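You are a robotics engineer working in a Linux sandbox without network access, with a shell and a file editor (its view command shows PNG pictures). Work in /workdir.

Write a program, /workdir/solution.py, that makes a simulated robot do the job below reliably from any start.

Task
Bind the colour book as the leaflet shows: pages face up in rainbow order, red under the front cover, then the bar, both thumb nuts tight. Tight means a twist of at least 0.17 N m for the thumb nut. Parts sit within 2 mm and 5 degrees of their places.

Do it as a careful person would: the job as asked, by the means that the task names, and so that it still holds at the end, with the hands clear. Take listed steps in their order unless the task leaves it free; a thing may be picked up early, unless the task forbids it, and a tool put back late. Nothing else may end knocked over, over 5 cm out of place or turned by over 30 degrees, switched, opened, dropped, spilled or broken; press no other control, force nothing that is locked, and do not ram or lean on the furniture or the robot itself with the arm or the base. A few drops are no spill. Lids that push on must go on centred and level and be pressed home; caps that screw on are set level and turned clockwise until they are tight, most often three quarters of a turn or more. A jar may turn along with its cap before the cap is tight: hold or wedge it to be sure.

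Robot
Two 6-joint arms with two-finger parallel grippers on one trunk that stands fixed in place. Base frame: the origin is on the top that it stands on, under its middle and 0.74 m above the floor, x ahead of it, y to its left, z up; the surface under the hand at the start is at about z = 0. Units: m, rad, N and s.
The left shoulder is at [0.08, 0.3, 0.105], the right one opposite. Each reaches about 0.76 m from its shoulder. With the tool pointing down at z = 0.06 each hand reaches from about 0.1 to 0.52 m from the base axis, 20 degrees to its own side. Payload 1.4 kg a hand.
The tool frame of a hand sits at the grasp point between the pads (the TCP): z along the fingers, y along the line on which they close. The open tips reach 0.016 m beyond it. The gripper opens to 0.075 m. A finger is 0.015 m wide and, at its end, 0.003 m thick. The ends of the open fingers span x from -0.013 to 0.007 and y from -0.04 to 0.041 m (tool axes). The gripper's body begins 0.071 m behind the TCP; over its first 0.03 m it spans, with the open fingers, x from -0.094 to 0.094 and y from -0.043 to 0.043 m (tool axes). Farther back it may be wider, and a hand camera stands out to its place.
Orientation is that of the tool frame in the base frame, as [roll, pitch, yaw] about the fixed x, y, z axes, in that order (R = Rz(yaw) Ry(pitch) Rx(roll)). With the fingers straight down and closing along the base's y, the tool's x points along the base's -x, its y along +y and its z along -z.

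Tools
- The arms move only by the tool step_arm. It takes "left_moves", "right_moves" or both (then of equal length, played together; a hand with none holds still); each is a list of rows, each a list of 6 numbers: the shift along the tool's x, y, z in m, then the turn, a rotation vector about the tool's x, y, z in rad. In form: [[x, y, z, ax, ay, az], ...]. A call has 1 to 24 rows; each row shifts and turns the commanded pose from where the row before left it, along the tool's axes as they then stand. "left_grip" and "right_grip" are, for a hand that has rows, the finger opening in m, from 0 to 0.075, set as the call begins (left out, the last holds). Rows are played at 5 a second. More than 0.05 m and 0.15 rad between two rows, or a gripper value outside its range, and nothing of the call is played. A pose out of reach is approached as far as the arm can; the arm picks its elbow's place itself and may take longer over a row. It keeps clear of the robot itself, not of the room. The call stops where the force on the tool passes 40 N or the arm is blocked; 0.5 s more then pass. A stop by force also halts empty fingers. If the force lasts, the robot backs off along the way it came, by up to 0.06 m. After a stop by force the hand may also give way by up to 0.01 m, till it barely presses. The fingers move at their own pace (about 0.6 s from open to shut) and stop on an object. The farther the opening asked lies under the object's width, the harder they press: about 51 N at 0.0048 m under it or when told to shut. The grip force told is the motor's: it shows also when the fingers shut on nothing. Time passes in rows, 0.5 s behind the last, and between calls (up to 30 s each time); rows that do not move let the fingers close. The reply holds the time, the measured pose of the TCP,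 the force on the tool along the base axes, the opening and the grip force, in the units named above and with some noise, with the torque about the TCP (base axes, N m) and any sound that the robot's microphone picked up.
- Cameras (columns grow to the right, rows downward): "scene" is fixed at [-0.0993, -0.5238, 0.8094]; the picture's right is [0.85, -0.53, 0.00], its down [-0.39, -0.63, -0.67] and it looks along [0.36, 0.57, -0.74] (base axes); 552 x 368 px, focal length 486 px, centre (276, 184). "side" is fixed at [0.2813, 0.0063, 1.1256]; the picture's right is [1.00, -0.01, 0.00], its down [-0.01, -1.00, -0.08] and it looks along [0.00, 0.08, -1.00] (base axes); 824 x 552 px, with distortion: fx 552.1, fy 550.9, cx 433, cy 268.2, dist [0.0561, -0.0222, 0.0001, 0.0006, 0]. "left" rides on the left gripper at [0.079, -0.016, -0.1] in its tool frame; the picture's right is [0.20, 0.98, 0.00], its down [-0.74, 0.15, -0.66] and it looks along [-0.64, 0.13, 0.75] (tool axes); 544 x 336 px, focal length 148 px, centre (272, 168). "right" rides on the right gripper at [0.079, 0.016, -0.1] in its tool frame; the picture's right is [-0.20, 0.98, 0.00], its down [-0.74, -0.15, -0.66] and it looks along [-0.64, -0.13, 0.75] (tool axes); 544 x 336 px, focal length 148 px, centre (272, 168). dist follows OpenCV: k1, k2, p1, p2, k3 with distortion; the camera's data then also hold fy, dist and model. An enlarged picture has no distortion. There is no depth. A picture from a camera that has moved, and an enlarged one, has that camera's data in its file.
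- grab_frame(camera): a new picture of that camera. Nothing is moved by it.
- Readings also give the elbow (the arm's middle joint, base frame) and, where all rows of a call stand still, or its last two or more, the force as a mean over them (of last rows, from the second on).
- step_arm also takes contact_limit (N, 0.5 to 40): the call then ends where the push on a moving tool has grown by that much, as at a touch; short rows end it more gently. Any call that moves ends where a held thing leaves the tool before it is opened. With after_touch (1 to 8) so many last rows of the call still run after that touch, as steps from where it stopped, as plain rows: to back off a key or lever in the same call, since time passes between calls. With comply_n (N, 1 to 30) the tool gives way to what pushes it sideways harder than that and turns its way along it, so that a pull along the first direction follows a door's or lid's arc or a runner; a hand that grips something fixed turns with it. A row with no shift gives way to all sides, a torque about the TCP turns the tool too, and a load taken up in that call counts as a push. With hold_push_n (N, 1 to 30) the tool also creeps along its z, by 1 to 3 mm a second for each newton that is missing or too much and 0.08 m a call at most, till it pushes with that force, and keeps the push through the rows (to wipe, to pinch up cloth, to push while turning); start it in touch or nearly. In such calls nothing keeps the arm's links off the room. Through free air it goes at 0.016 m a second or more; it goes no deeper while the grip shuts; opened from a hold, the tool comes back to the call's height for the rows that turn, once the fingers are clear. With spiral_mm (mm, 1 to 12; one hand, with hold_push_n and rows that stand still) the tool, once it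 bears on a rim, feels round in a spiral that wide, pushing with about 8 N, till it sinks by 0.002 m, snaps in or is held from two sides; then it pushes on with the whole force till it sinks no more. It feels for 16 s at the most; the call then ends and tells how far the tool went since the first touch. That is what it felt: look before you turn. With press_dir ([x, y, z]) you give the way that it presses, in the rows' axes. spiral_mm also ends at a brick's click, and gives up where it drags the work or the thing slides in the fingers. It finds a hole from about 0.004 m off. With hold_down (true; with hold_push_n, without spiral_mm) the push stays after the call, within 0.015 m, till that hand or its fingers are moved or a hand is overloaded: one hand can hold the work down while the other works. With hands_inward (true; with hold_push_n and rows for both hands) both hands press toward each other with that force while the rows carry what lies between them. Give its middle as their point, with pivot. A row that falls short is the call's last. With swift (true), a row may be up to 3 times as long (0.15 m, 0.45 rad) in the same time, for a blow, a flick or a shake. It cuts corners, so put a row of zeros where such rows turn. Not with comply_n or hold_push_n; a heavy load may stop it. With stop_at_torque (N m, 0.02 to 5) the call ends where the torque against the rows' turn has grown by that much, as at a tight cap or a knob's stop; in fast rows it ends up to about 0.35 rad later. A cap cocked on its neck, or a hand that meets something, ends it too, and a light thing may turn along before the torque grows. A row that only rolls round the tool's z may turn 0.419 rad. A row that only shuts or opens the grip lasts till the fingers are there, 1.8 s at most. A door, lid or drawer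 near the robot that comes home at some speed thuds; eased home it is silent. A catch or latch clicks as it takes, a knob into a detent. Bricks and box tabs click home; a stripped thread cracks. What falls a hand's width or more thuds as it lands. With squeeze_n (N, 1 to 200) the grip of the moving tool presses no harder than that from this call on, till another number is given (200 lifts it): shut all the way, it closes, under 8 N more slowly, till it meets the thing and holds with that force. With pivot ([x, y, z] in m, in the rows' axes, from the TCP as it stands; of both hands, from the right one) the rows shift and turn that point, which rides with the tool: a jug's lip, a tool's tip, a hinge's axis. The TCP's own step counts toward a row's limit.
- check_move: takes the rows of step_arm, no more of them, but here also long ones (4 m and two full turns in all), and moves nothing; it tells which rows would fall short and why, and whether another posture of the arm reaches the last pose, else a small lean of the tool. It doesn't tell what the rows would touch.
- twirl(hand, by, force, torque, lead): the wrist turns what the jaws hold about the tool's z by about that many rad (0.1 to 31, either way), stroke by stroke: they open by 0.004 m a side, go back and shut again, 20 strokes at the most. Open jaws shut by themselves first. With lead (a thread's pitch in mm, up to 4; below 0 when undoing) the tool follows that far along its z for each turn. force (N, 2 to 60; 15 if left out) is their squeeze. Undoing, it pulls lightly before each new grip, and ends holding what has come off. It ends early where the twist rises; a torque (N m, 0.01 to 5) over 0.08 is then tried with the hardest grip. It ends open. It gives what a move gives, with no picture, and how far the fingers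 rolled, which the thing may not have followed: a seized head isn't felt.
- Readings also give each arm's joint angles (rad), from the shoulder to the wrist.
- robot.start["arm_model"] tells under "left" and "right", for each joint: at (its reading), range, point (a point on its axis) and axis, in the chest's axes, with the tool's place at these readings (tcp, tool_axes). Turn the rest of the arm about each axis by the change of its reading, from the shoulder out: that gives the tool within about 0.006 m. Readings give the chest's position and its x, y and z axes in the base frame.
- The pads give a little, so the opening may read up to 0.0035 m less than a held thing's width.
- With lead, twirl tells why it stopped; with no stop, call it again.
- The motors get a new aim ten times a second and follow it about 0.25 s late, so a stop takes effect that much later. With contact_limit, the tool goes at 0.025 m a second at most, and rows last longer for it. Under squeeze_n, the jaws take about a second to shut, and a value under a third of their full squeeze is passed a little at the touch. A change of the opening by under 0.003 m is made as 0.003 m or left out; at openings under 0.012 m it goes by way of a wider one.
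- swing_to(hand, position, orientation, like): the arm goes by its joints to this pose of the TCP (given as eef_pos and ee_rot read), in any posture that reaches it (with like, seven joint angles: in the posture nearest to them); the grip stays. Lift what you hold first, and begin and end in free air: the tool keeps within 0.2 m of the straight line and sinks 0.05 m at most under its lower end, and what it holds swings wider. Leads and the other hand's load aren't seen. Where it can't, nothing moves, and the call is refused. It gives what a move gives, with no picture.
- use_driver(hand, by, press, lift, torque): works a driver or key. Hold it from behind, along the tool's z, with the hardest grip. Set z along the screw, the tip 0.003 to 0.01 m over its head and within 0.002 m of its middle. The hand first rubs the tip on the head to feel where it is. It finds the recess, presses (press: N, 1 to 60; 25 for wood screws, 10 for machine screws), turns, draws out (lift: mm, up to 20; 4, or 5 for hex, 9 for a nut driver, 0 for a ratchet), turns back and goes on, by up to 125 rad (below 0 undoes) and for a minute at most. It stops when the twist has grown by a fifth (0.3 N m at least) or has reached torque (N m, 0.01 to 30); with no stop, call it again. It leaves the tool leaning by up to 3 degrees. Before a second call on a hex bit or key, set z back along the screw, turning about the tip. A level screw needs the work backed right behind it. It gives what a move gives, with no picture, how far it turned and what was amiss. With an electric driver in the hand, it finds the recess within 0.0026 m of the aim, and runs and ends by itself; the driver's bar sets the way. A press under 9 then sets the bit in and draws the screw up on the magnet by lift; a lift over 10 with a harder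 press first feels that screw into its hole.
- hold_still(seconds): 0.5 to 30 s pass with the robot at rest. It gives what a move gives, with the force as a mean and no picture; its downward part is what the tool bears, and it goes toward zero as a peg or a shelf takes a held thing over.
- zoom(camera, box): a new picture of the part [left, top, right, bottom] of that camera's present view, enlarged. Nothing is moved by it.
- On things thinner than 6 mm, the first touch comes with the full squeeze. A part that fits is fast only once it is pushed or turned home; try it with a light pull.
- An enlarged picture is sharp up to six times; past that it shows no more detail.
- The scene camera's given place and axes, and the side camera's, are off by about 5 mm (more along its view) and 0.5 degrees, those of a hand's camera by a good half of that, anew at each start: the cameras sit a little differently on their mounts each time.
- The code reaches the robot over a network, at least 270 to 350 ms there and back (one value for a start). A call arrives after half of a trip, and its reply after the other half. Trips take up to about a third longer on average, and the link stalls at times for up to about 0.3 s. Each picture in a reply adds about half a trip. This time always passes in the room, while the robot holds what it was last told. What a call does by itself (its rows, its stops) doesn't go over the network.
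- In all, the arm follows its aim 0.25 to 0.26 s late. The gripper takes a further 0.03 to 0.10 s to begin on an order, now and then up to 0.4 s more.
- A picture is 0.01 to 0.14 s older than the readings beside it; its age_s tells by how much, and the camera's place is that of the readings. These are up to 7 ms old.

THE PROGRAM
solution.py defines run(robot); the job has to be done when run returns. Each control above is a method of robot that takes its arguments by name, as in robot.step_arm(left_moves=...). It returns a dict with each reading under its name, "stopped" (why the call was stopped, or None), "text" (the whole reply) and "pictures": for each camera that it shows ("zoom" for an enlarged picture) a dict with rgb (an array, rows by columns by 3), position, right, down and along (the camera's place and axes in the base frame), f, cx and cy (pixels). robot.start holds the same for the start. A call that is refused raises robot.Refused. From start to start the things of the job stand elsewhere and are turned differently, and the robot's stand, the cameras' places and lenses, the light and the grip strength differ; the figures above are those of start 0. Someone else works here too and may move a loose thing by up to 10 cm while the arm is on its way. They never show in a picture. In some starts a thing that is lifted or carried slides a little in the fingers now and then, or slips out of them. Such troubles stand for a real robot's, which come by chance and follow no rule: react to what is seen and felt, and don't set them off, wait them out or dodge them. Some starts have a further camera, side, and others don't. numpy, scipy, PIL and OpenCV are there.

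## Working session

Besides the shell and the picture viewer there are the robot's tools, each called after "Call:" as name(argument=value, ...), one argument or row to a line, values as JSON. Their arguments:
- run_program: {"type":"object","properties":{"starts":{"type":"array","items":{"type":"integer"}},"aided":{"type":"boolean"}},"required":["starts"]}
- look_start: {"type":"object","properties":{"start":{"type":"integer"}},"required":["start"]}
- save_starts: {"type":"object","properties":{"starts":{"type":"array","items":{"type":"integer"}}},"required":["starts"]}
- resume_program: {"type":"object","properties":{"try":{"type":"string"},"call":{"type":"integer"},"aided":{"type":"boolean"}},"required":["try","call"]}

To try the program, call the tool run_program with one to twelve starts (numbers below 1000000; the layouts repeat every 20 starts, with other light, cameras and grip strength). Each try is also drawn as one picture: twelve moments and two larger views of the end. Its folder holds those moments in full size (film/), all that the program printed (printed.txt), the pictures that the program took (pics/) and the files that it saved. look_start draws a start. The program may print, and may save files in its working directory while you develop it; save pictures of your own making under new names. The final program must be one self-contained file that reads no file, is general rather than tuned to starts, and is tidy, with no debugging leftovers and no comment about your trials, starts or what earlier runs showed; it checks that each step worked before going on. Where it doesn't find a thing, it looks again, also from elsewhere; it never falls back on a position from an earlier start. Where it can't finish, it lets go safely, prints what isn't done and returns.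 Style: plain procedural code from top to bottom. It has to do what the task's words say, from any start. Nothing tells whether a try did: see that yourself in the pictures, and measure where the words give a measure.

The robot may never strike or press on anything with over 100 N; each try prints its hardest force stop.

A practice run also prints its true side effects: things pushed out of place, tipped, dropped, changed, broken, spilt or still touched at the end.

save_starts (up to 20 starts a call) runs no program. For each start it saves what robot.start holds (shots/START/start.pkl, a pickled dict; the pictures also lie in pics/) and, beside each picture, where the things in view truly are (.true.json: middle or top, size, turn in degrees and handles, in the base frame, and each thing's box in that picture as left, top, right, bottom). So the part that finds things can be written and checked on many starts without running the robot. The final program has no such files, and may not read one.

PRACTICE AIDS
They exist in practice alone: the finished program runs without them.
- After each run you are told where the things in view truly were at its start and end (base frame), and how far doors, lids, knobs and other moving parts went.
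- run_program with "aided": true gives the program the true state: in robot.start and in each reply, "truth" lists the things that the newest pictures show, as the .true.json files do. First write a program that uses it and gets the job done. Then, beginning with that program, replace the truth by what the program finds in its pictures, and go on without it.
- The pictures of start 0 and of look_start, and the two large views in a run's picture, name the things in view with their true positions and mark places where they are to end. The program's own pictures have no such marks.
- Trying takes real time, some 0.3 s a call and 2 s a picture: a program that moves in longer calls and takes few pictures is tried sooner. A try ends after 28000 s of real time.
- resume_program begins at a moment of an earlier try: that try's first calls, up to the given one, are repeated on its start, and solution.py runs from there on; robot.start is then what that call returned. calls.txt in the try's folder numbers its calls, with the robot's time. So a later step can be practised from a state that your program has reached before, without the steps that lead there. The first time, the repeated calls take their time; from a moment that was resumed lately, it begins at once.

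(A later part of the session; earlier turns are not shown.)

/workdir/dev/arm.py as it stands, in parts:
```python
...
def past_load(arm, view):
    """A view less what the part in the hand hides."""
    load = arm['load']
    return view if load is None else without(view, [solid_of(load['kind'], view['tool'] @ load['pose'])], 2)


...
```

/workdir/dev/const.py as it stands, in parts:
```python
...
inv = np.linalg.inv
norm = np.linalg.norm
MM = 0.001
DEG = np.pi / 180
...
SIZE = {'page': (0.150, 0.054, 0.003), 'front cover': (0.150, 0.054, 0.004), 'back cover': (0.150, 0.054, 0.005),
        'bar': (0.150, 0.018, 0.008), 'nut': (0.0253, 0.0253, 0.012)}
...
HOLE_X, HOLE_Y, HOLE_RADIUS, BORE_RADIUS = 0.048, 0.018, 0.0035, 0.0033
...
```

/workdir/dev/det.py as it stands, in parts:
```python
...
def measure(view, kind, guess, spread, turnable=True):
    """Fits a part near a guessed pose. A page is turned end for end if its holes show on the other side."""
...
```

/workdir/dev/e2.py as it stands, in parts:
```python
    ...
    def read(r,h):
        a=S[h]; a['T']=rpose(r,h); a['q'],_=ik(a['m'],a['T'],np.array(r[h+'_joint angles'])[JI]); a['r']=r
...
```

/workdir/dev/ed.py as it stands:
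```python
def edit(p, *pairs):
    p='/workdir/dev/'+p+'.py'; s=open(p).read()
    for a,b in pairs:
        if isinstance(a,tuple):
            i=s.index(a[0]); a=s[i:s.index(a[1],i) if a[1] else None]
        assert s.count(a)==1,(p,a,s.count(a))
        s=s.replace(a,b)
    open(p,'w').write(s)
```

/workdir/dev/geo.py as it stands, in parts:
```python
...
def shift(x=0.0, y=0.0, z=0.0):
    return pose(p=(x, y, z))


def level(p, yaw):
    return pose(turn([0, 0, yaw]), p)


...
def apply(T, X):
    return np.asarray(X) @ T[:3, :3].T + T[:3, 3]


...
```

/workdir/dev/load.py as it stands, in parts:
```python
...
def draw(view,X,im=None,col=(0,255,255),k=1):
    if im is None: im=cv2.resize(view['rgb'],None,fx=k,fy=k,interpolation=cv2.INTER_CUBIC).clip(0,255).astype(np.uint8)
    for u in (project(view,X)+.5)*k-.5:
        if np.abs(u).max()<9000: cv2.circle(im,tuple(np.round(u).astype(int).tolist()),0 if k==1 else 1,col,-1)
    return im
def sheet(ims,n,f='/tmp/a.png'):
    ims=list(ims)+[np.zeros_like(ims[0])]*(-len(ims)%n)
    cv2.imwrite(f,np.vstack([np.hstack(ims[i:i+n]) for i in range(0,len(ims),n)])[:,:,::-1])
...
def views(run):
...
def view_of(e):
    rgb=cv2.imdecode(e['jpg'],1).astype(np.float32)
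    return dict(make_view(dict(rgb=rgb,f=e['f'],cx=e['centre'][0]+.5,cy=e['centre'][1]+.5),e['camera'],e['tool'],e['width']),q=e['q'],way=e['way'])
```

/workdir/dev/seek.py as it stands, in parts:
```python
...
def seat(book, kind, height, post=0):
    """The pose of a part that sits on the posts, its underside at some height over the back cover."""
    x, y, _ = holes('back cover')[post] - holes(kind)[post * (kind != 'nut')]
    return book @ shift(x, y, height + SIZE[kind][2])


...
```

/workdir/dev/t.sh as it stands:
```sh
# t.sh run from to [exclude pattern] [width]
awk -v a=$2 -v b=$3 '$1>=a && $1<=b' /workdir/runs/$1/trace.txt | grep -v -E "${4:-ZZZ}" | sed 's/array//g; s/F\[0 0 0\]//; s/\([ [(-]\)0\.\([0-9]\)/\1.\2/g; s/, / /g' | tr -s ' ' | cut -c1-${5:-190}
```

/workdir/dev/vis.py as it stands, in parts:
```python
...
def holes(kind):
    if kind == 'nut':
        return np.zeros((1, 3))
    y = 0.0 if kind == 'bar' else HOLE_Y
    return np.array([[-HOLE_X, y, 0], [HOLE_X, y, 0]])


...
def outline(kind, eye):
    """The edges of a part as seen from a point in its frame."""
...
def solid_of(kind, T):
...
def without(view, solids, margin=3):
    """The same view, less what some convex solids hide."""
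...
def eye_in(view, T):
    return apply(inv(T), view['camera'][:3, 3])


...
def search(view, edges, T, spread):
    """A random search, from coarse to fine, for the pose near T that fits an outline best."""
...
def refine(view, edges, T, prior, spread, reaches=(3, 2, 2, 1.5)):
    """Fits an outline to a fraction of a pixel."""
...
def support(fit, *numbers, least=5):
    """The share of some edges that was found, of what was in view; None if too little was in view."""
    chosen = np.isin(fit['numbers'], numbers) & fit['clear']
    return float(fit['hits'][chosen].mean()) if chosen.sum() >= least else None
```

```bash
cd /workdir && grep  "STATE" runs/052_start63/trace.txt | tail -2; tail -1 runs/052_start63/trace.txt | cut -c1-100; A=$(grep STATE runs/052_start63/trace.txt | tail -1 | awk '{print $1}'); sh dev/t.sh 052_start63 $A $((A+32)) "set_aim|move " 170
```

```text
 614   897  STATE ('add_nut', 0)
 828  1339  STATE ('add_nut', 1)
1085  1660    travel R (295.6 -409.9 120.0 y155.0 t174.3) = True [  0.8  -1.2   3.7  -7.2 -11.8 -13.
 828 1339 measure v828 nut (333.9 60.9 52.6 y-88.2 t0.0) [ 1. 1. 2. 10. 10. 0.] = fit[nut (335.0 60.9 48.7 y-106.4 t0.4) s[.93 .98] h0.17 hs0.80 c(41 .99 .19)] 
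 828 1339 inspect_nut = [(335.0 60.9 48.7 y-106.4 t0.0) -.0009] 
 828 1339 < run_down = True 
 828 1339 < add_nut = True 
 828 1339 STATE ('add_nut' 1)
 828 1339 > add_nut [L R] 1
 828 1339 > fetch [L R] second nut R (337.0 -35.0 60.2 y-88.2 t0.0)
 829 1344 travel L (295.6 409.9 120.0 y-155.0 t174.3) = True [ 1.7 1. 1.3 3.8 -5. 17.2]
 829 1344 > pick R second nut (.0 .0 7.7 y154.3 t180.0)
 831 1349 travel R (264.0 -172.9 60.7 y167.3 t180.0) = True [-.4 -.4 -1. -.1 3.2 -5.7]
 832 1349 measure_fallen v832 [ 264. -172.9 13.5] = fit[nut (264.4 -173.0 17.6 y-12.9 t0.6) s[.97 .99] h0.17 hs0.77 c(43 .99 .30)] 
 837 1358 measure v837 nut (264.3 -173.3 73.6 y12.5 t0.3) [ 3. 3. 2. 30. 30. 30.] = fit[nut (264.9 -173.6 74.4 y13.1 t0.7) s[.96 .99] h1.85 hs0.50 c(41 .99 .20)] 
 837 1358 check_load R = v837 (.7 -.2 -7.0 y26.3 t0.6) w23.2 z [62.4] 
 837 1358 < pick = True 
 837 1358 < fetch = True 
 837 1358 > set_on R 1
 838 1362 travel R (342.1 -36.3 89.2 y163.7 t179.4) = True [-1.1 -.7 -.2 1.5 2.8 -2.5]
 839 1362 measure v839 nut (341.6 -37.2 82.2 y9.9 t0.2) [ 3. 3. 2. 30. 30. 30.] = fit[nut (341.6 -37.2 82.2 y9.7 t0.3) s[.95 .96] h1.56 hs0.50 c(41 .99 .26)] 
 839 1362 check_load R = v839 (.6 -.2 -7.0 y26.1 t0.6) w23.2 z [70.2] 
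 840 1362 measure v840 bar (335.4 12.9 38.2 y-88.2 t0.0) [ 6. 6. 2.8 7.5 7.5 60. ] = fit[bar (339.3 19.0 39.0 y-87.3 t0.1) s[.38 .93 .97] h0.12 hs0.55 c(32 .59 1.00)] 
 840 1362 book_by_bar = (321.3 18.2 6.0 y-87.3 t0.0) M [ 0. -8.3 21.2]
 841 1365 travel R (346.7 -30.2 89.3 y163.7 t179.4) = True [-.8 -1. .5 -1.2 3.8 2.5]
 842 1365 measure v842 nut (346.5 -31.3 82.9 y10.0 t0.2) [ 3. 3. 2. 30. 30. 30.] = fit[nut (346.7 -31.4 82.7 y10.0 t0.1) s[.96 .99] h1.46 hs0.58 c(40 .99 .26)] 
 842 1365 check_load R = v842 (.8 -.2 -7.2 y26.2 t0.3) w23.2 z [70.7] 
 843 1365 measure v843 bar (339.3 19.0 38.2 y-87.3 t0.0) [ 6. 6. 2.8 7.5 7.5 60. ] = fit[bar (339.7 18.8 37.3 y-87.4 t0.0) s[.03 .88 .97 .99] h0.07 hs0.68 c(30 .62 1.00)]
 843 1365 book_by_bar = None 
 843 1365 sight_tip = None 
 843 1365 < set_on = False 
 843 1365 > back_off R second nut
 843 1365 < back_off = None 
 843 1365 > find [R] book
 844 1371 travel R (305.2 -79.2 120.0 y-95.0 t174.3) = True [ .6 -1.9 -2.8 -3.3 4.2 5.6]
 844 1371 > scan R [book]
 845 1371 measure v845 page (337.5 -153.4 38.0 y0.0 t0.0) [ 6. 6. 7. 50. 50. 60.] = fit[page (337.4 -154.3 43.7 y0.0 t0.4) s[.04 .46 .97 .97] h-.02 hs0.04 c(31 .48 1.00)]
 845 1371 measure v845 page (508.5 -162.4 38.0 y-90.0 t0.0) [ 6. 6. 7. 50. 50. 60.] = fit[page (510.4 -162.1 39.0 y-90.0 t0.9) s[.52 .87 .91] h-.05 hs0.23 c(32 .40 .96)] 
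 845 1371 > inspect_book R (510.3 -161.5 6.0 y-90.0 t0.9) [ 6. 6. 7. 50. 50. 60.]
 846 1371 measure v846 bar (528.4 -162.0 39.0 y-90.0 t0.9) [ 6. 6. 7. 50. 50. 60.] = fit[bar (512.5 -163.9 3.9 y-90.5 t4.1) s[.08 .09 .97 .99] h-.01 hs0.01 c(51 .16 1.00)
 846 1371 < inspect_book = None 
 846 1371 > inspect_book R (510.3 -161.5 6.0 y90.0 t0.9) [ 6. 6. 7. 50. 50. 60.]
 847 1371 measure v847 bar (492.4 -162.1 39.1 y90.0 t0.9) [ 6. 6. 7. 50. 50. 60.] = fit[bar (486.1 -160.4 26.4 y86.4 t2.2) s[.65 .84 .94] h-.02 hs0.23 c(30 .26 .95)] 
 847 1371 measure_posts v847 (504.1 -161.5 -6.6 y86.4 t0.0) [ 1. 1. .7 6. 6. 10. ] [1] = posts[(502.8 -161.8 -7.4 y86.8 t0.2) [.0 .29] n[0 40]] 
 847 1371 < inspect_book = None 
 847 1371 measure v845 page (385.5 -153.4 38.0 y0.0 t0.0) [ 6. 6. 7. 50. 50. 60.] = fit[page (386.2 -152.8 37.1 y-.1 t0.6) s[.04 .55 .9 .98] h-.02 hs0.04 c(30 .50 .99)] 
 847 1371 measure v845 page (369.0 -153.4 38.0 y0.0 t0.0) [ 6. 6. 7. 50. 50. 60.] = fit[page (371.8 -152.1 34.6 y-.1 t0.3) s[.04 .4 .98 .98] h-.05 hs0.23 c(31 .50 1.00)] 
 847 1371 measure v845 page (388.5 -201.4 38.0 y-90.0 t0.0) [ 6. 6. 7. 50. 50. 60.] = fit[page (387.5 -201.5 40.3 y89.8 t0.8) s[.24 .97 .98] h-.01 hs0.06 c(30 .54 .99)] 
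 847 1371 > inspect_book R (387.9 -201.6 7.3 y89.8 t0.8) [ 6. 6. 7. 50. 50. 60.]
 848 1371 measure v848 bar (369.5 -201.5 40.1 y89.8 t0.8) [ 6. 6. 7. 50. 50. 60.] = fit[bar (388.6 -205.4 57.0 y89.4 t1.4) s[.08 .83 .95] h-.03 hs0.03 c(36 .42 1.00)] 
 848 1371 < inspect_book = None 
 848 1371 > inspect_book R (387.9 -201.6 7.3 y-90.2 t0.8) [ 6. 6. 7. 50. 50. 60.]
 849 1371 measure v849 bar (405.5 -201.6 40.5 y-90.2 t0.8) [ 6. 6. 7. 50. 50. 60.] = fit[bar (417.7 -205.3 56.3 y-90.4 t1.0) s[.89 .96 .97] h0.00 hs0.03 c(31 .48 1.00)] 
 849 1371 measure_posts v849 (399.7 -205.2 23.3 y-90.4 t0.0) [ 1. 1. .7 6. 6. 10. ] [1] = posts[(399.7 -205.2 23.3 y-90.4 t0.0) [.0 .0] n[0 0]] 
 849 1371 < inspect_book = None 
 849 1371 measure v845 page (502.5 -12.4 38.0 y-90.0 t0.0) [ 6. 6. 7. 50. 50. 60.] = fit[page (502.3 -12.9 42.7 y-89.8 t5.7) s[.31 .47 .54 .86] h-.23 hs0.45 c(33 .36 .96)
 849 1371 > inspect_book R (505.5 -12.1 9.9 y-89.8 t5.7) [ 6. 6. 7. 50. 50. 60.]
 850 1371 measure v850 bar (520.3 -12.9 44.5 y-89.8 t5.7) [ 6. 6. 7. 50. 50. 60.] = fit[bar (517.1 -7.2 50.9 y-88.7 t7.4) s[.21 .21 .31 .64] h-.02 hs0.49 c(57 .22 1.00)] 
 850 1371 < inspect_book = None 
 850 1371 > inspect_book R (505.5 -12.1 9.9 y90.2 t5.7) [ 6. 6. 7. 50. 50. 60.]
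 851 1371 measure v851 bar (484.4 -12.9 41.0 y90.2 t5.7) [ 6. 6. 7. 50. 50. 60.] = fit[bar (488.6 -13.2 40.2 y91.2 t5.3) s[.2 .41 .42 .96] h-.00 hs0.02 c(61 .13 1.00)] 
 851 1371 < inspect_book = None 
 851 1371 measure v845 page (310.5 -153.4 38.0 y0.0 t0.0) [ 6. 6. 7. 50. 50. 60.] = fit[page (309.3 -153.9 41.6 y-.1 t0.7) s[.02 .28 .98 .98] h-.02 hs0.08 c(30 .52 .98)] 
 851 1371 measure v845 page (405.0 -153.4 38.0 y0.0 t0.0) [ 6. 6. 7. 50. 50. 60.] = fit[page (407.3 -149.5 22.7 y0.8 t4.4) s[.06 .87 .88 .98] h-.01 hs0.04 c(30 .51 .99)] 
 851 1371 measure v845 page (417.0 -201.4 38.0 y-90.0 t0.0) [ 6. 6. 7. 50. 50. 60.] = fit[page (413.0 -201.7 41.2 y-90.6 t2.0) s[.31 .98 .98] h-.00 hs0.02 c(30 .54 .99)] 
 851 1371 > inspect_book R (414.2 -201.9 8.2 y-90.6 t2.0) [ 6. 6. 7. 50. 50. 60.]
 852 1371 measure v852 bar (431.0 -201.9 41.8 y-90.6 t2.0) [ 6. 6. 7. 50. 50. 60.] = fit[bar (420.0 -204.5 53.4 y-90.4 t3.9) s[.93 .96 .96] h0.00 hs0.00 c(39 .41 1.00)] 
 852 1371 measure_posts v852 (402.0 -204.4 20.4 y-90.4 t0.0) [ 1. 1. .7 6. 6. 10. ] [1] = posts[(402.0 -204.4 20.4 y-90.4 t0.0) [.0 .0] n[0 0]] 
 852 1371 < inspect_book = None 
 852 1371 > inspect_book R (414.2 -201.9 8.2 y89.4 t2.0) [ 6. 6. 7. 50. 50. 60.]
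 853 1371 measure v853 bar (395.0 -201.5 40.5 y89.4 t2.0) [ 6. 6. 7. 50. 50. 60.] = fit[bar (401.6 -201.1 39.8 y89.1 t1.8) s[.05 .8 .96] h-.04 hs0.13 c(35 .43 1.00)] 
 853 1371 < inspect_book = None 
 853 1371 < scan = [] 
 854 1380 travel R (200.8 -35.1 120.0 y-125.0 t174.3) = True [ .9 1. -1. -1.7 3. -1.1]
 854 1380 > scan R [book]
 855 1380 measure v855 page (283.1 -189.5 38.0 y-90.0 t0.0) [ 6. 6. 7. 50. 50. 60.] = fit[page (286.6 -190.3 36.3 y89.2 t2.9) s[.4 .96 .97] h-.01 hs0.10 c(35 .47 1.00)] 
 855 1380 > inspect_book R (285.0 -190.5 3.3 y89.2 t2.9) [ 6. 6. 7. 50. 50. 60.]
 856 1380 measure v856 bar (268.7 -190.0 37.2 y89.2 t2.9) [ 6. 6. 7. 50. 50. 60.] = fit[bar (278.4 -188.7 55.7 y89.3 t1.8) s[.08 .87 .96] h-.03 hs0.03 c(36 .47 1.00)] 
 856 1380 < inspect_book = None 
 856 1380 > inspect_book R (285.0 -190.5 3.3 y-90.8 t2.9) [ 6. 6. 7. 50. 50. 60.]
 857 1380 measure v857 bar (304.6 -190.5 35.4 y-90.8 t2.9) [ 6. 6. 7. 50. 50. 60.] = fit[bar (308.1 -191.2 32.8 y-91.1 t5.5) s[.15 .92 .98] h-.06 hs0.28 c(33 .53 1.00)] 
 857 1380 < inspect_book = None 
 857 1380 measure v855 page (335.6 -189.5 38.0 y-90.0 t0.0) [ 6. 6. 7. 50. 50. 60.] = fit[page (332.6 -189.1 48.7 y-89.1 t7.3) s[.76 .95 .98] h-.01 hs0.11 c(36 .44 1.00)]
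 857 1380 > inspect_book R (336.7 -188.3 16.0 y-89.1 t7.3) [ 6. 6. 7. 50. 50. 60.]
 858 1380 measure v858 bar (350.5 -188.9 50.9 y-89.1 t7.3) [ 6. 6. 7. 50. 50. 60.] = fit[bar (358.8 -187.0 74.1 y-87.5 t10.5) s[.7 .88 .95] h0.00 hs0.37 c(35 .32 1.00)] 
 858 1380 measure_posts v858 (340.8 -187.8 41.1 y-87.5 t0.0) [ 1. 1. .7 6. 6. 10. ] [1] = posts[(340.7 -187.9 41.1 y-87.6 t0.0) [.0 .0] n[0 4]] 
 858 1380 < inspect_book = None 
 858 1380 > inspect_book R (336.7 -188.3 16.0 y90.9 t7.3) [ 6. 6. 7. 50. 50. 60.]
 859 1380 measure v859 bar (314.8 -189.3 46.5 y90.9 t7.3) [ 6. 6. 7. 50. 50. 60.] = fit[bar (314.7 -192.1 24.5 y90.6 t5.2) s[.13 .93 .98] h-.15 hs0.33 c(30 .54 .98)] 
 859 1380 < inspect_book = None 
 859 1380 measure v855 page (304.1 13.0 38.0 y-87.0 t0.0) [ 6. 6. 7. 50. 50. 60.] = fit[page (311.0 16.6 32.8 y-87.8 t0.9) s[.84 .87 .98 .99] h-.15 hs0.47 c(44 .23 1.00)]
 859 1380 > inspect_book R (310.5 16.5 -.2 y-87.8 t0.9) [ 6. 6. 7. 50. 50. 60.]
 860 1380 measure v860 bar (329.0 17.3 32.5 y-87.8 t0.9) [ 6. 6. 7. 50. 50. 60.] = fit[bar (311.6 18.5 30.0 y-87.3 t0.4) s[.16 .95 .98 .99] h0.03 hs0.17 c(60 .09 1.00)] 
 860 1380 < inspect_book = None 
 860 1380 > inspect_book R (310.5 16.5 -.2 y92.2 t0.9) [ 6. 6. 7. 50. 50. 60.]
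```

```bash
cd /workdir && cat > /tmp/r.py <<'E'
exec(open('/workdir/dev/load.py').read())
V=views('052_start63'); ims=[]
for i,T in ((840,level([.3393,.019,.039],-87.3*DEG)),(843,level([.3397,.0188,.0373],-87.4*DEG)),(855,None),(860,level([.329,.0173,.0325],-87.8*DEG))):
    v=view_of(V[i]); ims.append(cv2.resize(draw(v,np.zeros((0,3)) if T is None else apply(T,outline('bar',eye_in(v,T))[::2,:3])),(544,336)))
sheet(ims,2)
E
python3 /tmp/r.py; grep -n -E "< turn_till_tight|inspect_nut = None|< hold_book" runs/052_start66/trace.txt runs/052_start74/trace.txt | cut -c1-100 | sed 's/runs.052_start//; s/.trace.txt//' | tr -s ' '
```

```text
66:1829:1084 1849 < hold_book = True 
66:1923:1144 1951 < turn_till_tight = True 
66:1959:1174 2022 < hold_book = True 
66:1969:1179 2030 < turn_till_tight = False 
66:2047:1214 2089 < hold_book = True 
66:2057:1219 2096 < turn_till_tight = False 
66:2135:1254 2156 < hold_book = True 
66:2145:1259 2163 < turn_till_tight = False 
66:2214:1291 2221 < hold_book = True 
66:2224:1296 2228 < turn_till_tight = False 
66:2299:1330 2287 < hold_book = True 
66:2309:1335 2294 < turn_till_tight = False 
66:2418:1381 2375 < hold_book = True 
66:2428:1386 2382 < turn_till_tight = False 
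66:2480:1413 2437 < hold_book = True 
66:2587:1481 2551 < turn_till_tight = True 
74:2170:1239 2020 < hold_book = True 
74:2290:1316 2152 < turn_till_tight = True 
74:2324:1344 2220 < hold_book = True 
74:2354:1364 2254 < turn_till_tight = False 
74:2426:1397 2312 < hold_book = True 
74:2527:1461 2422 < turn_till_tight = True 
```

View /tmp/a.png

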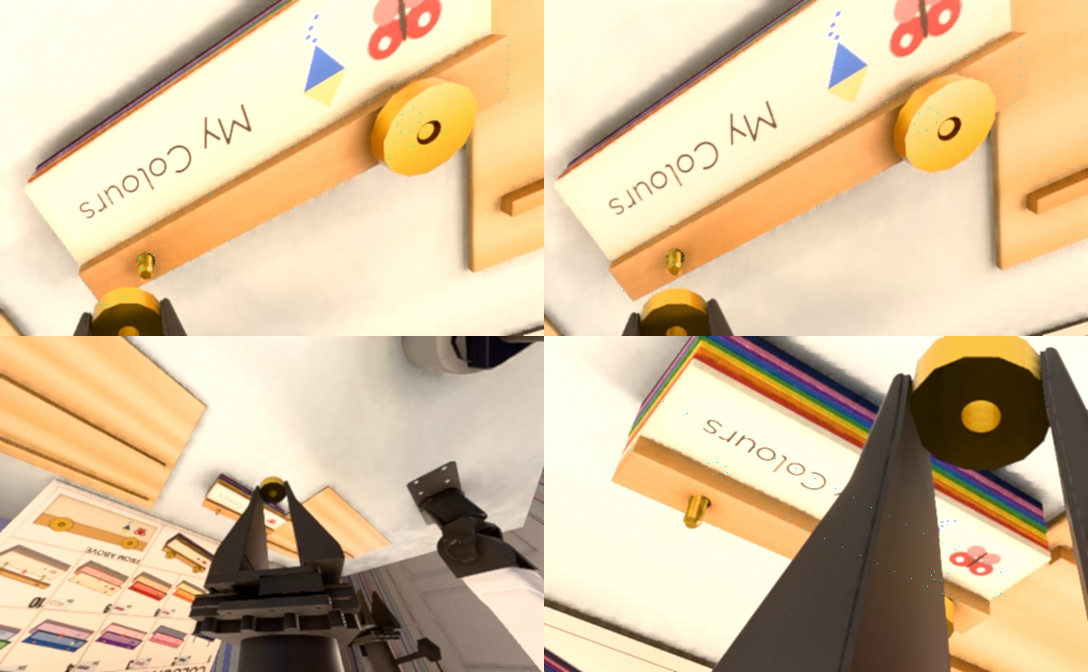

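```bash
cd /workdir && sh dev/t.sh 052_start66 1174 1179 "set_aim|move " 170;  sh dev/t.sh 052_start74 1359 1364 "set_aim|move " 170; cat > /tmp/r.py <<'E'
exec(open('/workdir/dev/load.py').read())
ims=[]
for run,ids in (('052_start66',range(1175,1180)),('052_start74',range(1360,1365))):
  V=views(run)
  for i in [i for i in ids if i in V][:2]:
    v=view_of(V[i]); ims.append(cv2.resize(draw(v,np.zeros((0,3))),(544,336))); print(i)
sheet(ims,2)
E
python3 /tmp/r.py
```

```text
1174 2022 < hold_book = True 
1174 2022 > turn_till_tight L 1
1176 2027 travel L (304.7 55.6 80.0 y146.7 t180.0) = True [-1.1 -0. -1.2 -3.8 5.4 -.4]
1177 2027 measure v1177 bar (275.0 17.9 39.0 y51.7 t0.0) [ 4.5 4.5 1.6 4.5 4.5 60. ] = fit[bar (274.9 20.1 37.8 y51.9 t0.1) s[.24 .81 .93 .99] h0.00 hs0.00 c(29 .60 .83)]
1177 2027 book_by_bar = None 
1178 2030 travel L (304.7 55.6 80.0 y146.7 t180.0) = True [ .6 -1. -.5 -7.3 -1.6 -.4]
1179 2030 measure v1179 bar (275.0 17.9 39.0 y51.7 t0.0) [ 12. 12. 2.8 7.5 7.5 180. ] = fit[bar (275.2 19.2 38.2 y51.9 t0.2) s[.24 .82 .93 .99] h0.00 hs0.00 c(29 .59 .88)
1179 2030 book_by_bar = None 
1179 2030 inspect_nut = None 
1179 2030 < turn_till_tight = False 
1361 2251 travel L (306.9 58.6 80.0 y147.8 t180.0) = True [-.5 1.7 -2.9 8.6 8.5 4.7]
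1362 2251 measure v1362 bar (278.0 20.3 38.8 y53.0 t0.0) [ 4.5 4.5 1.6 4.5 4.5 60. ] = fit[bar (277.4 20.2 35.7 y52.7 t0.0) s[.03 .89 .97 .99] h0.00 hs0.00 c(29 .56 .73)]
1362 2251 book_by_bar = None 
1363 2254 travel L (306.9 58.6 80.0 y147.8 t180.0) = True [ .4 1.5 -2.1 5.1 2.4 1.7]
1364 2254 measure v1364 bar (278.0 20.3 38.8 y53.0 t0.0) [ 12. 12. 2.8 7.5 7.5 180. ] = fit[bar (278.6 20.1 35.1 y52.6 t0.0) s[.08 .92 .97 .99] h0.00 hs0.00 c(28 .57 .81)
1364 2254 book_by_bar = None 
1364 2254 inspect_nut = None 
1364 2254 < turn_till_tight = False 
1177
1179
1362
1364
```

View /tmp/a.png

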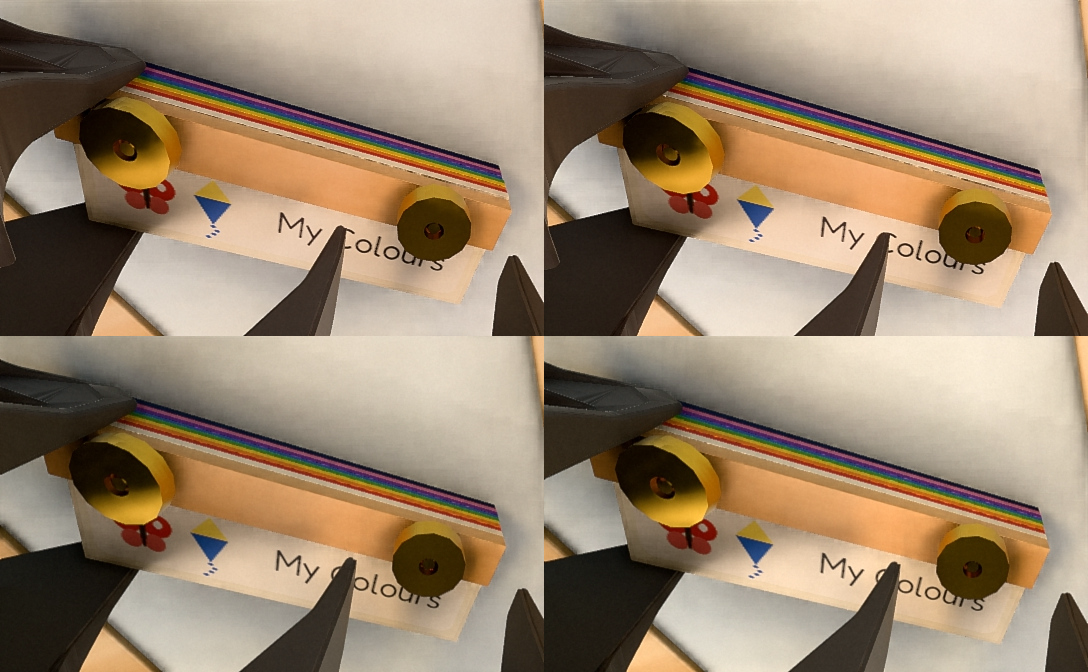

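```bash
cd /workdir && cat > /tmp/e.py <<'E'
import sys; sys.path.insert(0,'dev')
from ed import edit
edit('vis',('''def post_outline(eye, length):''','''def bound_outline(kind, eye):
    """The edges of the book's top layer. The bar's are joined by those of the cover beside it, under like numbers."""
    edges = outline(kind, eye)
    if kind != 'bar':
        return edges
    down = np.array([0, -HOLE_Y, -SIZE['bar'][2]])
    cover = outline('front cover', eye - down)[::2] + np.r_[down, np.zeros(4)]
    return np.vstack([edges, cover[cover[:, 1] < -SIZE['bar'][1]]])


def post_outline(eye, length):'''))
edit('det',('def measure(view, kind, guess, spread, turnable=True):','def measure(view, kind, guess, spread, turnable=True, shape=outline):'),
 ('''    edges = outline(kind, eye_in(view, guess))
    T = search''','''    edges = shape(kind, eye_in(view, guess))
    T = search'''),('fit = refine(view, outline(kind, eye_in(view, T)), T, guess, spread)','fit = refine(view, shape(kind, eye_in(view, T)), T, guess, spread)'))
edit('seek',("kind, book @ top, spread, turnable=False)","kind, book @ top, spread, turnable=False, shape=bound_outline)"))
E
python3 /tmp/e.py; cat > dev/bb.py <<'E'
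exec(open('/workdir/dev/load.py').read()); exec(open('/workdir/dev/seek.py').read())
import re,sys
cv2.setNumThreads(1)
for s in sys.argv[1:]:
    run='052_start'+s; V=views(run); L=open(f'/workdir/runs/{run}/trace.txt').read().split('\n'); on=[]; out=[]
    for a,b in zip(L,L[1:]):
        if '< set_on' in a and 'True' in a: on=[0,1][:len(on)+1]
        m=re.search(r'measure v(\d+) bar \(([-\d. ]+) y([-\d.]+) t[\d.]+\) \[([^\]]+)\]',a)
        if m and 'book_by_bar' in b:
            e=V[int(m[1])]; T=level(np.array(m[2].split(),float)*MM,float(m[3])*DEG); sp=np.array(m[4].split(),float)*MM
            v=past_load(e,view_of(e)); book=T@shift(0,-HOLE_Y,-.033)
            v=without(v,[solid_of('nut',seat(book,'nut',.037,p)) for p in on])
            o=measure(v,'bar',T,sp,False); n=measure(v,'bar',T,sp,False,bound_outline)
            out.append((int(m[1]),o['sides'],n['sides'],apply(inv(o['pose'])@n['pose'],holes('bar'))-holes('bar'),e['load'] is not None,eye_in(v,T)))
    pickle.dump(out,open(f'/tmp/bb{s}.pkl','wb'))
    d=np.array([x[3][int(x[5][0]>0)] for x in out if x[4]])*1e3
    print(s,len(out),'old least',np.sort([x[1][0] for x in out])[:4].round(2),'new',np.sort([x[2][0] for x in out])[:4].round(2),'mean',np.sort([np.mean(x[2]) for x in out])[:2].round(2),'n',min(len(x[2]) for x in out),'d',d.mean(0).round(2),np.abs(d).max(0).round(1),flush=True)
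E
export OMP_NUM_THREADS=1 OPENBLAS_NUM_THREADS=1; (python3 dev/bb.py 60 61 63 66 69 & python3 dev/bb.py 70 71 73 74 76 79; wait)
```

```text
70 56 old least [0.66 0.67 0.67 0.67] new [0.53 0.57 0.57 0.59] mean [0.8  0.81] n 3 d [ 0.01 -0.15  0.1 ] [0.1 0.4 0.7]
60 59 old least [0.52 0.61 0.66 0.67] new [0.48 0.53 0.56 0.56] mean [0.73 0.74] n 3 d [ 0.05  0.08 -0.07] [0.3 0.4 0.8]
71 50 old least [0.27 0.56 0.56 0.57] new [0.52 0.54 0.55 0.55] mean [0.76 0.84] n 3 d [-0.   -0.23  0.22] [0.1 0.6 1. ]
61 53 old least [0.54 0.58 0.63 0.69] new [0.43 0.44 0.44 0.44] mean [0.77 0.78] n 3 d [-0.05 -0.08  0.06] [0.4 0.2 0.4]
63 42 old least [0.01 0.02 0.03 0.04] new [0.04 0.07 0.11 0.2 ] mean [0.33 0.68] n 3 d [ 0.   -0.23  0.95] [1.2 5.4 7.5]
73 54 old least [0.56 0.57 0.57 0.78] new [0.69 0.69 0.69 0.76] mean [0.88 0.88] n 3 d [ 0.01 -0.1   0.11] [0.2 0.8 1.3]
74 61 old least [0.1  0.35 0.36 0.44] new [0.46 0.5  0.54 0.55] mean [0.81 0.83] n 3 d [-0.   -0.16  0.16] [0.1 0.2 0.2]
66 89 old least [0.01 0.03 0.04 0.04] new [0.   0.36 0.37 0.37] mean [0.72 0.76] n 2 d [ 0.01  0.02 -0.07] [0.3 0.2 0.4]
76 48 old least [0.44 0.44 0.75 0.81] new [0.57 0.58 0.6  0.61] mean [0.82 0.84] n 3 d [-0.   -0.14  0.17] [0.1 0.3 0.6]
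69 61 old least [0.68 0.72 0.77 0.77] new [0.39 0.39 0.39 0.39] mean [0.69 0.73] n 3 d [-0.11 -0.07  0.08] [0.5 0.3 0.5]
79 60 old least [0.67 0.68 0.68 0.7 ] new [0.65 0.75 0.77 0.77] mean [0.83 0.89] n 3 d [0.   0.   0.04] [0.4 0.2 0.5]
```

```bash
cd /workdir && cat > /tmp/r.py <<'E'
exec(open('/workdir/dev/load.py').read())
for s in (63,66,69,60):
    out=pickle.load(open(f'/tmp/bb{s}.pkl','rb'))
    for x in out:
        if x[2][0]<.35 or np.mean(x[2])<.735 or np.abs(x[3]).max()>.002: print(s,x[0],np.round(x[1],2),np.round(x[2],2),(x[3].mean(0)*1e3).round(1),x[4])
E
python3 /tmp/r.py; grep -E "book_by_bar|< find" runs/052_start63/trace.txt | awk '$1>838' | tr -s ' ' | cut -c1-70 | tr '\n' ';'
```

```text
63 840 [0.34 0.94 0.97] [0.32 0.94 0.96 0.98] [-0.1 -0.2  0.3] True
63 843 [0.32 0.96 0.97 0.99] [0.29 0.95 0.96 0.97] [-0.1 -0.2  0.3] True
63 887 [0.35 0.89 0.97 0.99] [0.35 0.92 0.93 0.97] [-0.1 -0.1  0.1] True
63 894 [0.03 0.96 0.97 0.99] [0.26 0.89 0.97 0.97] [-1.2 -1.   2.3] True
63 928 [0.01 0.94 0.97 0.99] [0.28 0.95 0.97 0.97] [-0.8 -0.8  1.9] True
63 966 [0.2  0.92 0.97 0.99] [0.2  0.94 0.95 0.97] [-0.2 -0.2  0.6] True
63 997 [0.07 0.1  0.8 ] [0.04 0.06 0.88] [0.1 5.5 7.6] True
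63 1055 [0.05 0.96 0.98] [0.07 0.72 0.97 0.98] [-0.7 -0.6  1.3] True
63 1080 [0.02 0.96 0.98] [0.11 0.67 0.95 0.98] [-0.6 -0.7  1.3] True
66 879 [0.93 0.96 0.97] [0.   0.94 0.96 0.98] [-0.3  0.2 -0.4] True
66 1077 [0.8  0.97 0.98] [0.8  0.9  0.99 0.99] [-1.3 -0.1 -1.8] False
69 842 [0.93 0.98 0.99 0.99] [0.39 0.57 0.98 0.99] [-0.5  0.1 -0.3] True
69 866 [0.93 0.98 0.99 0.99] [0.39 0.57 0.96 0.99] [-0.5  0.2 -0.3] False
69 879 [0.92 0.98 0.99 0.99] [0.39 0.56 0.98 0.99] [-0.5  0.1 -0.3] False
69 968 [0.92 0.95 0.99 0.99] [0.39 0.57 0.96 0.99] [-0.5  0.1 -0.3] False
69 1006 [0.95 0.98 0.99] [0.39 0.46 0.94 0.97] [-0.4  0.1 -0.3] False
69 1019 [0.83 0.97 0.99] [0.6  0.97 0.99] [0.1 0.9 4.6] False
69 1020 [0.96 0.98 0.99] [0.77 0.97 0.99] [0.1 1.  4.6] False
69 1108 [0.88 0.9  1.  ] [0.92 0.93 0.99] [ 6.5 -0.   0.6] False
60 1062 [0.61 0.98 0.98] [0.56 0.93 0.96] [ 0.  -0.9 -4.6] False
60 1176 [0.52 0.88 1.  ] [0.48 0.74 0.98] [ 6.1 -0.2  1.2] False
60 1264 [0.95 0.97 0.98] [0.82 0.93 0.98] [ 0.  -0.2  2.4] False
 840 1362 book_by_bar = (321.3 18.2 6.0 y-87.3 t0.0) M [ 0. -8.3 21.2]; 843 1365 book_by_bar = None ; 884 1393 < find = True ; 887 1404 book_by_bar = (321.2 18.2 6.1 y-87.4 t0.0) M [ 7.8 -0.5 23.2; 891 1408 book_by_bar = None ; 894 1411 book_by_bar = (321.2 18.0 5.6 y-87.3 t0.0) M [ 5.8 -1.4 23.1; 898 1415 book_by_bar = (322.4 19.4 5.0 y-87.5 t0.0) M [-0.2 -2.4 3.2]; 900 1417 book_by_bar = (322.3 17.9 5.6 y-87.5 t0.0) M [ 1. -0.7 2. ]; 902 1420 book_by_bar = None ; 912 1440 < find = True ; 928 1477 book_by_bar = None ; 963 1503 < find = True ; 966 1512 book_by_bar = None ; 994 1527 < find = True ; 997 1539 book_by_bar = None ;1027 1567 < find = True ;1032 1580 < find = True ;1047 1611 book_by_bar = (329.6 24.1 5.8 y-86.6 t0.0) M [ 6.8 -2.3 22.3;1051 1615 book_by_bar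 = (331.5 25.4 5.1 y-86.7 t0.0) M [-1.5 -1.3 1.9];1053 1618 book_by_bar = (331.0 23.9 5.8 y-86.7 t0.0) M [0.5 0.9 0.3];1055 1620 book_by_bar = None ;1060 1626 book_by_bar = (330.0 24.2 6.3 y-86.6 t0.0) M [ 6. -1.5 17.7];1064 1629 book_by_bar = (331.2 26.0 5.2 y-86.7 t0.0) M [-1.6 -1.6 2. ];1066 1632 book_by_bar = (332.0 24.1 5.1 y-86.8 t0.0) M [0.3 0.3 1.1];1068 1634 book_by_bar = (331.7 25.0 5.1 y-86.7 t0.0) M [ 0.1 -0.1 1.5];1070 1636 book_by_bar = (331.8 24.4 5.6 y-86.7 t0.0) M [0.5 0.7 0.4];1072 1638 book_by_bar = (332.3 24.5 5.1 y-86.7 t0.0) M [ 0.5 -0.6 1.5];1076 1643 book_by_bar = (331.8 24.3 5.6 y-86.9 t0.0) M [0.9 0.1 0. ];1078 1646 book_by_bar = (331.8 23.2 6.9 y-86.9 t0.0) M [2. 0.9 9.8];1080 1646 book_by_bar = None ;
```

```bash
cd /workdir && cat > dev/bv.py <<'E'
exec(open('/workdir/dev/load.py').read()); exec(open('/workdir/dev/seek.py').read())
import re,sys
ims=[]
for a in sys.argv[1:]:
    s,i=a.split(':'); run='052_start'+s; V=views(run); on=[]
    for a in open(f'/workdir/runs/{run}/trace.txt'):
        if '< set_on' in a and 'True' in a: on=[0,1][:len(on)+1]
        m=re.search(r'measure v(%s) bar \(([-\d. ]+) y([-\d.]+) t[\d.]+\) \[([^\]]+)\]'%i,a)
        if m:
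            e=V[int(m[1])]; T=level(np.array(m[2].split(),float)*MM,float(m[3])*DEG); sp=np.array(m[4].split(),float)*MM
            v=past_load(e,view_of(e)); book=T@shift(0,-HOLE_Y,-.033)
            v=without(v,[solid_of('nut',seat(book,'nut',.037,p)) for p in on])
            im=None
            for sh,col in ((outline,(255,0,0)),(bound_outline,(0,255,255))):
                P=measure(v,'bar',T,sp,False,sh)['pose']; im=draw(v,apply(P,sh('bar',eye_in(v,P))[:,:3]),im,col,2); print(s,i,P[:3,3]*1e3)
            ims.append(cv2.resize(im,(640,396),interpolation=cv2.INTER_AREA)); break
sheet(ims,2)
E
python3 dev/bv.py 69:1108 60:1176 69:1019 63:997
```

```text
69 1108 [266.024 118.43   38.478]
69 1108 [269.17  124.082  39.043]
60 1176 [259.454 115.823  38.141]
60 1176 [262.689 121.055  39.303]
69 1019 [307.226 100.484  34.643]
69 1019 [308.016  99.986  39.247]
63 997 [ 401.512 -197.972   38.744]
63 997 [ 396.036 -197.891   46.319]
```

View /tmp/a.png

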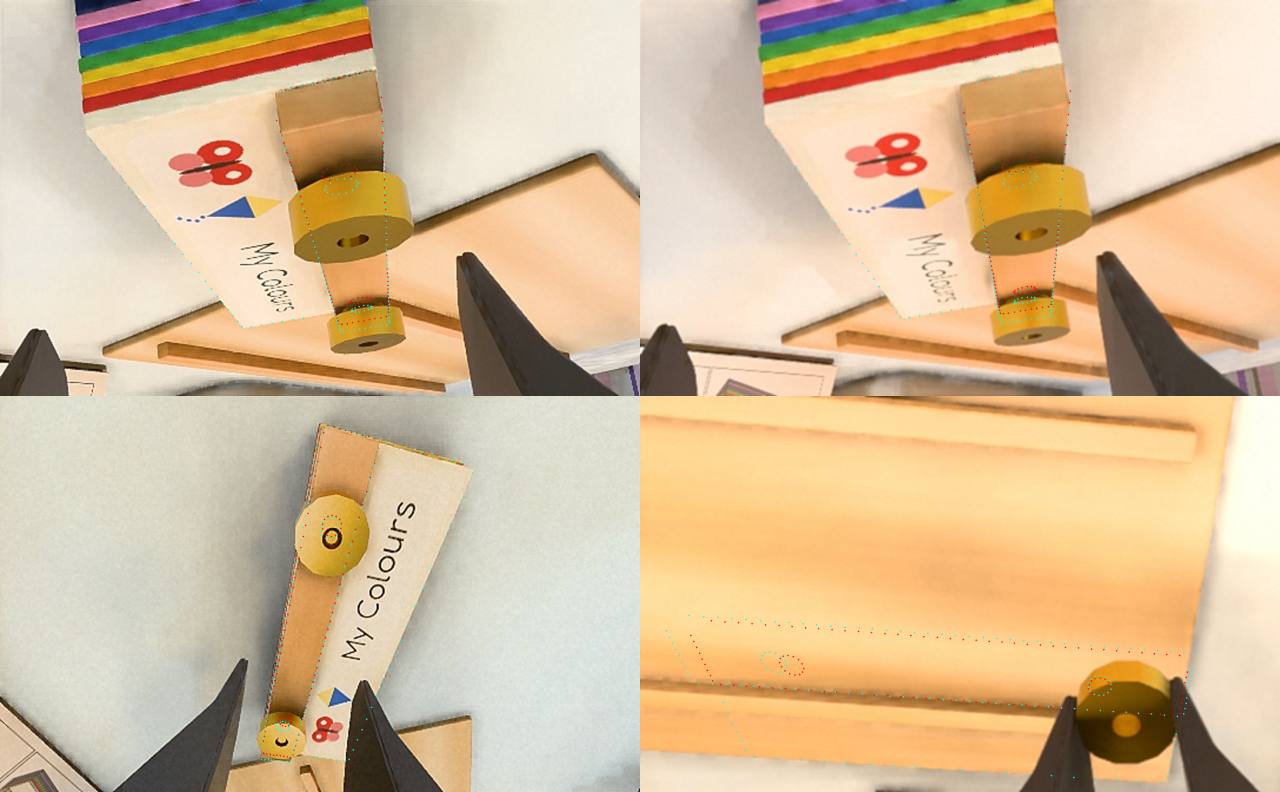

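```bash
cd /workdir && cat > /tmp/e.py <<'E'
import sys; sys.path.insert(0,'dev')
from ed import edit
edit('vis',('''    """The edges of the book's top layer. The bar's are joined by those of the cover beside it, under like numbers."""''','''    """The edges of the book's top layer. The bar's are joined by those of the cover beside it, numbered from 20."""'''),
("np.r_[down, np.zeros(4)]","np.r_[down, 0, 0, 0, 20]"))
E
python3 /tmp/e.py; cat > dev/bb.py <<'E'
exec(open('/workdir/dev/load.py').read()); exec(open('/workdir/dev/seek.py').read())
import re,sys
cv2.setNumThreads(1); rng=np.random.default_rng(1)
def one(e,T,sp,on):
    v=past_load(e,view_of(e)); book=T@shift(0,-HOLE_Y,-.033)
    v=without(v,[solid_of('nut',seat(book,'nut',.033+h,p)) for p in on for h in (0,.005)])
    f=measure(v,'bar',T,sp,False,bound_outline)
    return f['pose'],[support(f,i) for i in (0,2,20,1,3,21,23)]
for s in sys.argv[1:]:
    run='052_start'+s; V=views(run); L=open(f'/workdir/runs/{run}/trace.txt').read().split('\n'); on=[]; out=[]
    for a,b in zip(L,L[1:]):
        if '< set_on' in a and 'True' in a: on=[0,1][:len(on)+1]
        m=re.search(r'measure v(\d+) bar \(([-\d. ]+) y([-\d.]+) t[\d.]+\) \[([^\]]+)\]',a)
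        if m and 'book_by_bar' in b and (s,m[1])!=('63','997'):
            e=V[int(m[1])]; T=level(np.array(m[2].split(),float)*MM,float(m[3])*DEG); sp=np.array(m[4].split(),float)*MM
            P,sup=one(e,T,sp,on)
            an=rng.uniform(0,7); r=rng.uniform(.015,.06)
            Q,sup2=one(e,shift(r*np.cos(an),r*np.sin(an))@T,sp,on)
            out.append((s,int(m[1]),sup,sup2,norm((Q-P)[:3,3])))
    pickle.dump(out,open(f'/tmp/bb{s}.pkl','wb'))
E
export OMP_NUM_THREADS=1 OPENBLAS_NUM_THREADS=1; (python3 dev/bb.py 60 61 63 66 69 & python3 dev/bb.py 70 71 73 74 76 79; wait)
cat > /tmp/r.py <<'E'
import pickle,glob,numpy as np
np.set_printoptions(precision=2,suppress=True,linewidth=200)
O=sum((pickle.load(open(f,'rb')) for f in glob.glob('/tmp/bb??.pkl')),[])
def feat(s):
    a=sorted(x or 0 for x in s[:3]); e=sorted(x or 0 for x in s[3:]); v=[x for x in s if x is not None]; ev=[x for x in s[3:] if x is not None]
    return a[1],e[-1],e[-2],np.mean(v) if v else 0,np.mean(ev) if ev else 0
T=np.array([feat(x[2]) for x in O]); F=np.array([feat(x[3]) for x in O if x[4]>.008])
print(len(T),len(F)); print(np.sort(T,0)[[0,1,2,5,10,20]].T); print(-np.sort(-F,0)[[0,1,2,5,10,20,50]].T)
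for th in ((.6,.6,0,0,0),(.6,.7,0,.6,0),(.7,.7,0,.6,.4),(.7,.7,0,.55,.4),(.7,.7,.3,.55,.4)):
    print(th,(~(T>=th).all(1)).sum(),(F>=th).all(1).sum())
for x,t in zip(O,T):
    if not (t>=(.7,.7,0,.6,.4)).all(): print(x[:2],np.array(x[2],float))
E
python3 /tmp/r.py; grep -h -B1 "< inspect_book = \[" runs/052*/trace.txt | grep measure_posts | sed -E 's/.*\) \[([0-9., ]+)\] n\[.*/\1/' | awk -F', ' '{print ($1<$2?$1:$2), ($1<$2?$2:$1)}' | sort -n | head -14 | tr '\n' ';'
```

```text
632 592
[[0.48 0.54 0.55 0.72 0.82 0.88]
 [0.77 0.77 0.77 0.87 0.96 0.98]
 [0.   0.   0.   0.   0.   0.  ]
 [0.67 0.68 0.68 0.69 0.7  0.71]
 [0.36 0.47 0.48 0.48 0.48 0.53]]
[[0.98 0.97 0.97 0.95 0.93 0.91 0.88]
 [1.   1.   0.99 0.99 0.99 0.98 0.92]
 [0.98 0.96 0.82 0.66 0.53 0.47 0.31]
 [1.   0.99 0.99 0.99 0.94 0.77 0.71]
 [1.   0.99 0.99 0.99 0.98 0.96 0.58]]
(0.6, 0.6, 0, 0, 0) 4 18
(0.6, 0.7, 0, 0.6, 0) 4 4
(0.7, 0.7, 0, 0.6, 0.4) 6 4
(0.7, 0.7, 0, 0.55, 0.4) 6 4
(0.7, 0.7, 0.3, 0.55, 0.4) 69 1
('70', 1160) [0.68  nan 0.78  nan 0.98 0.96 0.99]
('71', 1223) [ nan 0.54 0.98  nan 0.98  nan 1.  ]
('71', 1235) [ nan 0.55 0.98  nan 0.98  nan 1.  ]
('61', 1033) [0.59 0.6  0.83 0.98  nan 0.99 0.98]
('69', 1006) [0.98 0.94 1.   0.11  nan 0.98 0.  ]
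('60', 1176) [ nan 0.48 0.63  nan 0.98  nan 1.  ]
```

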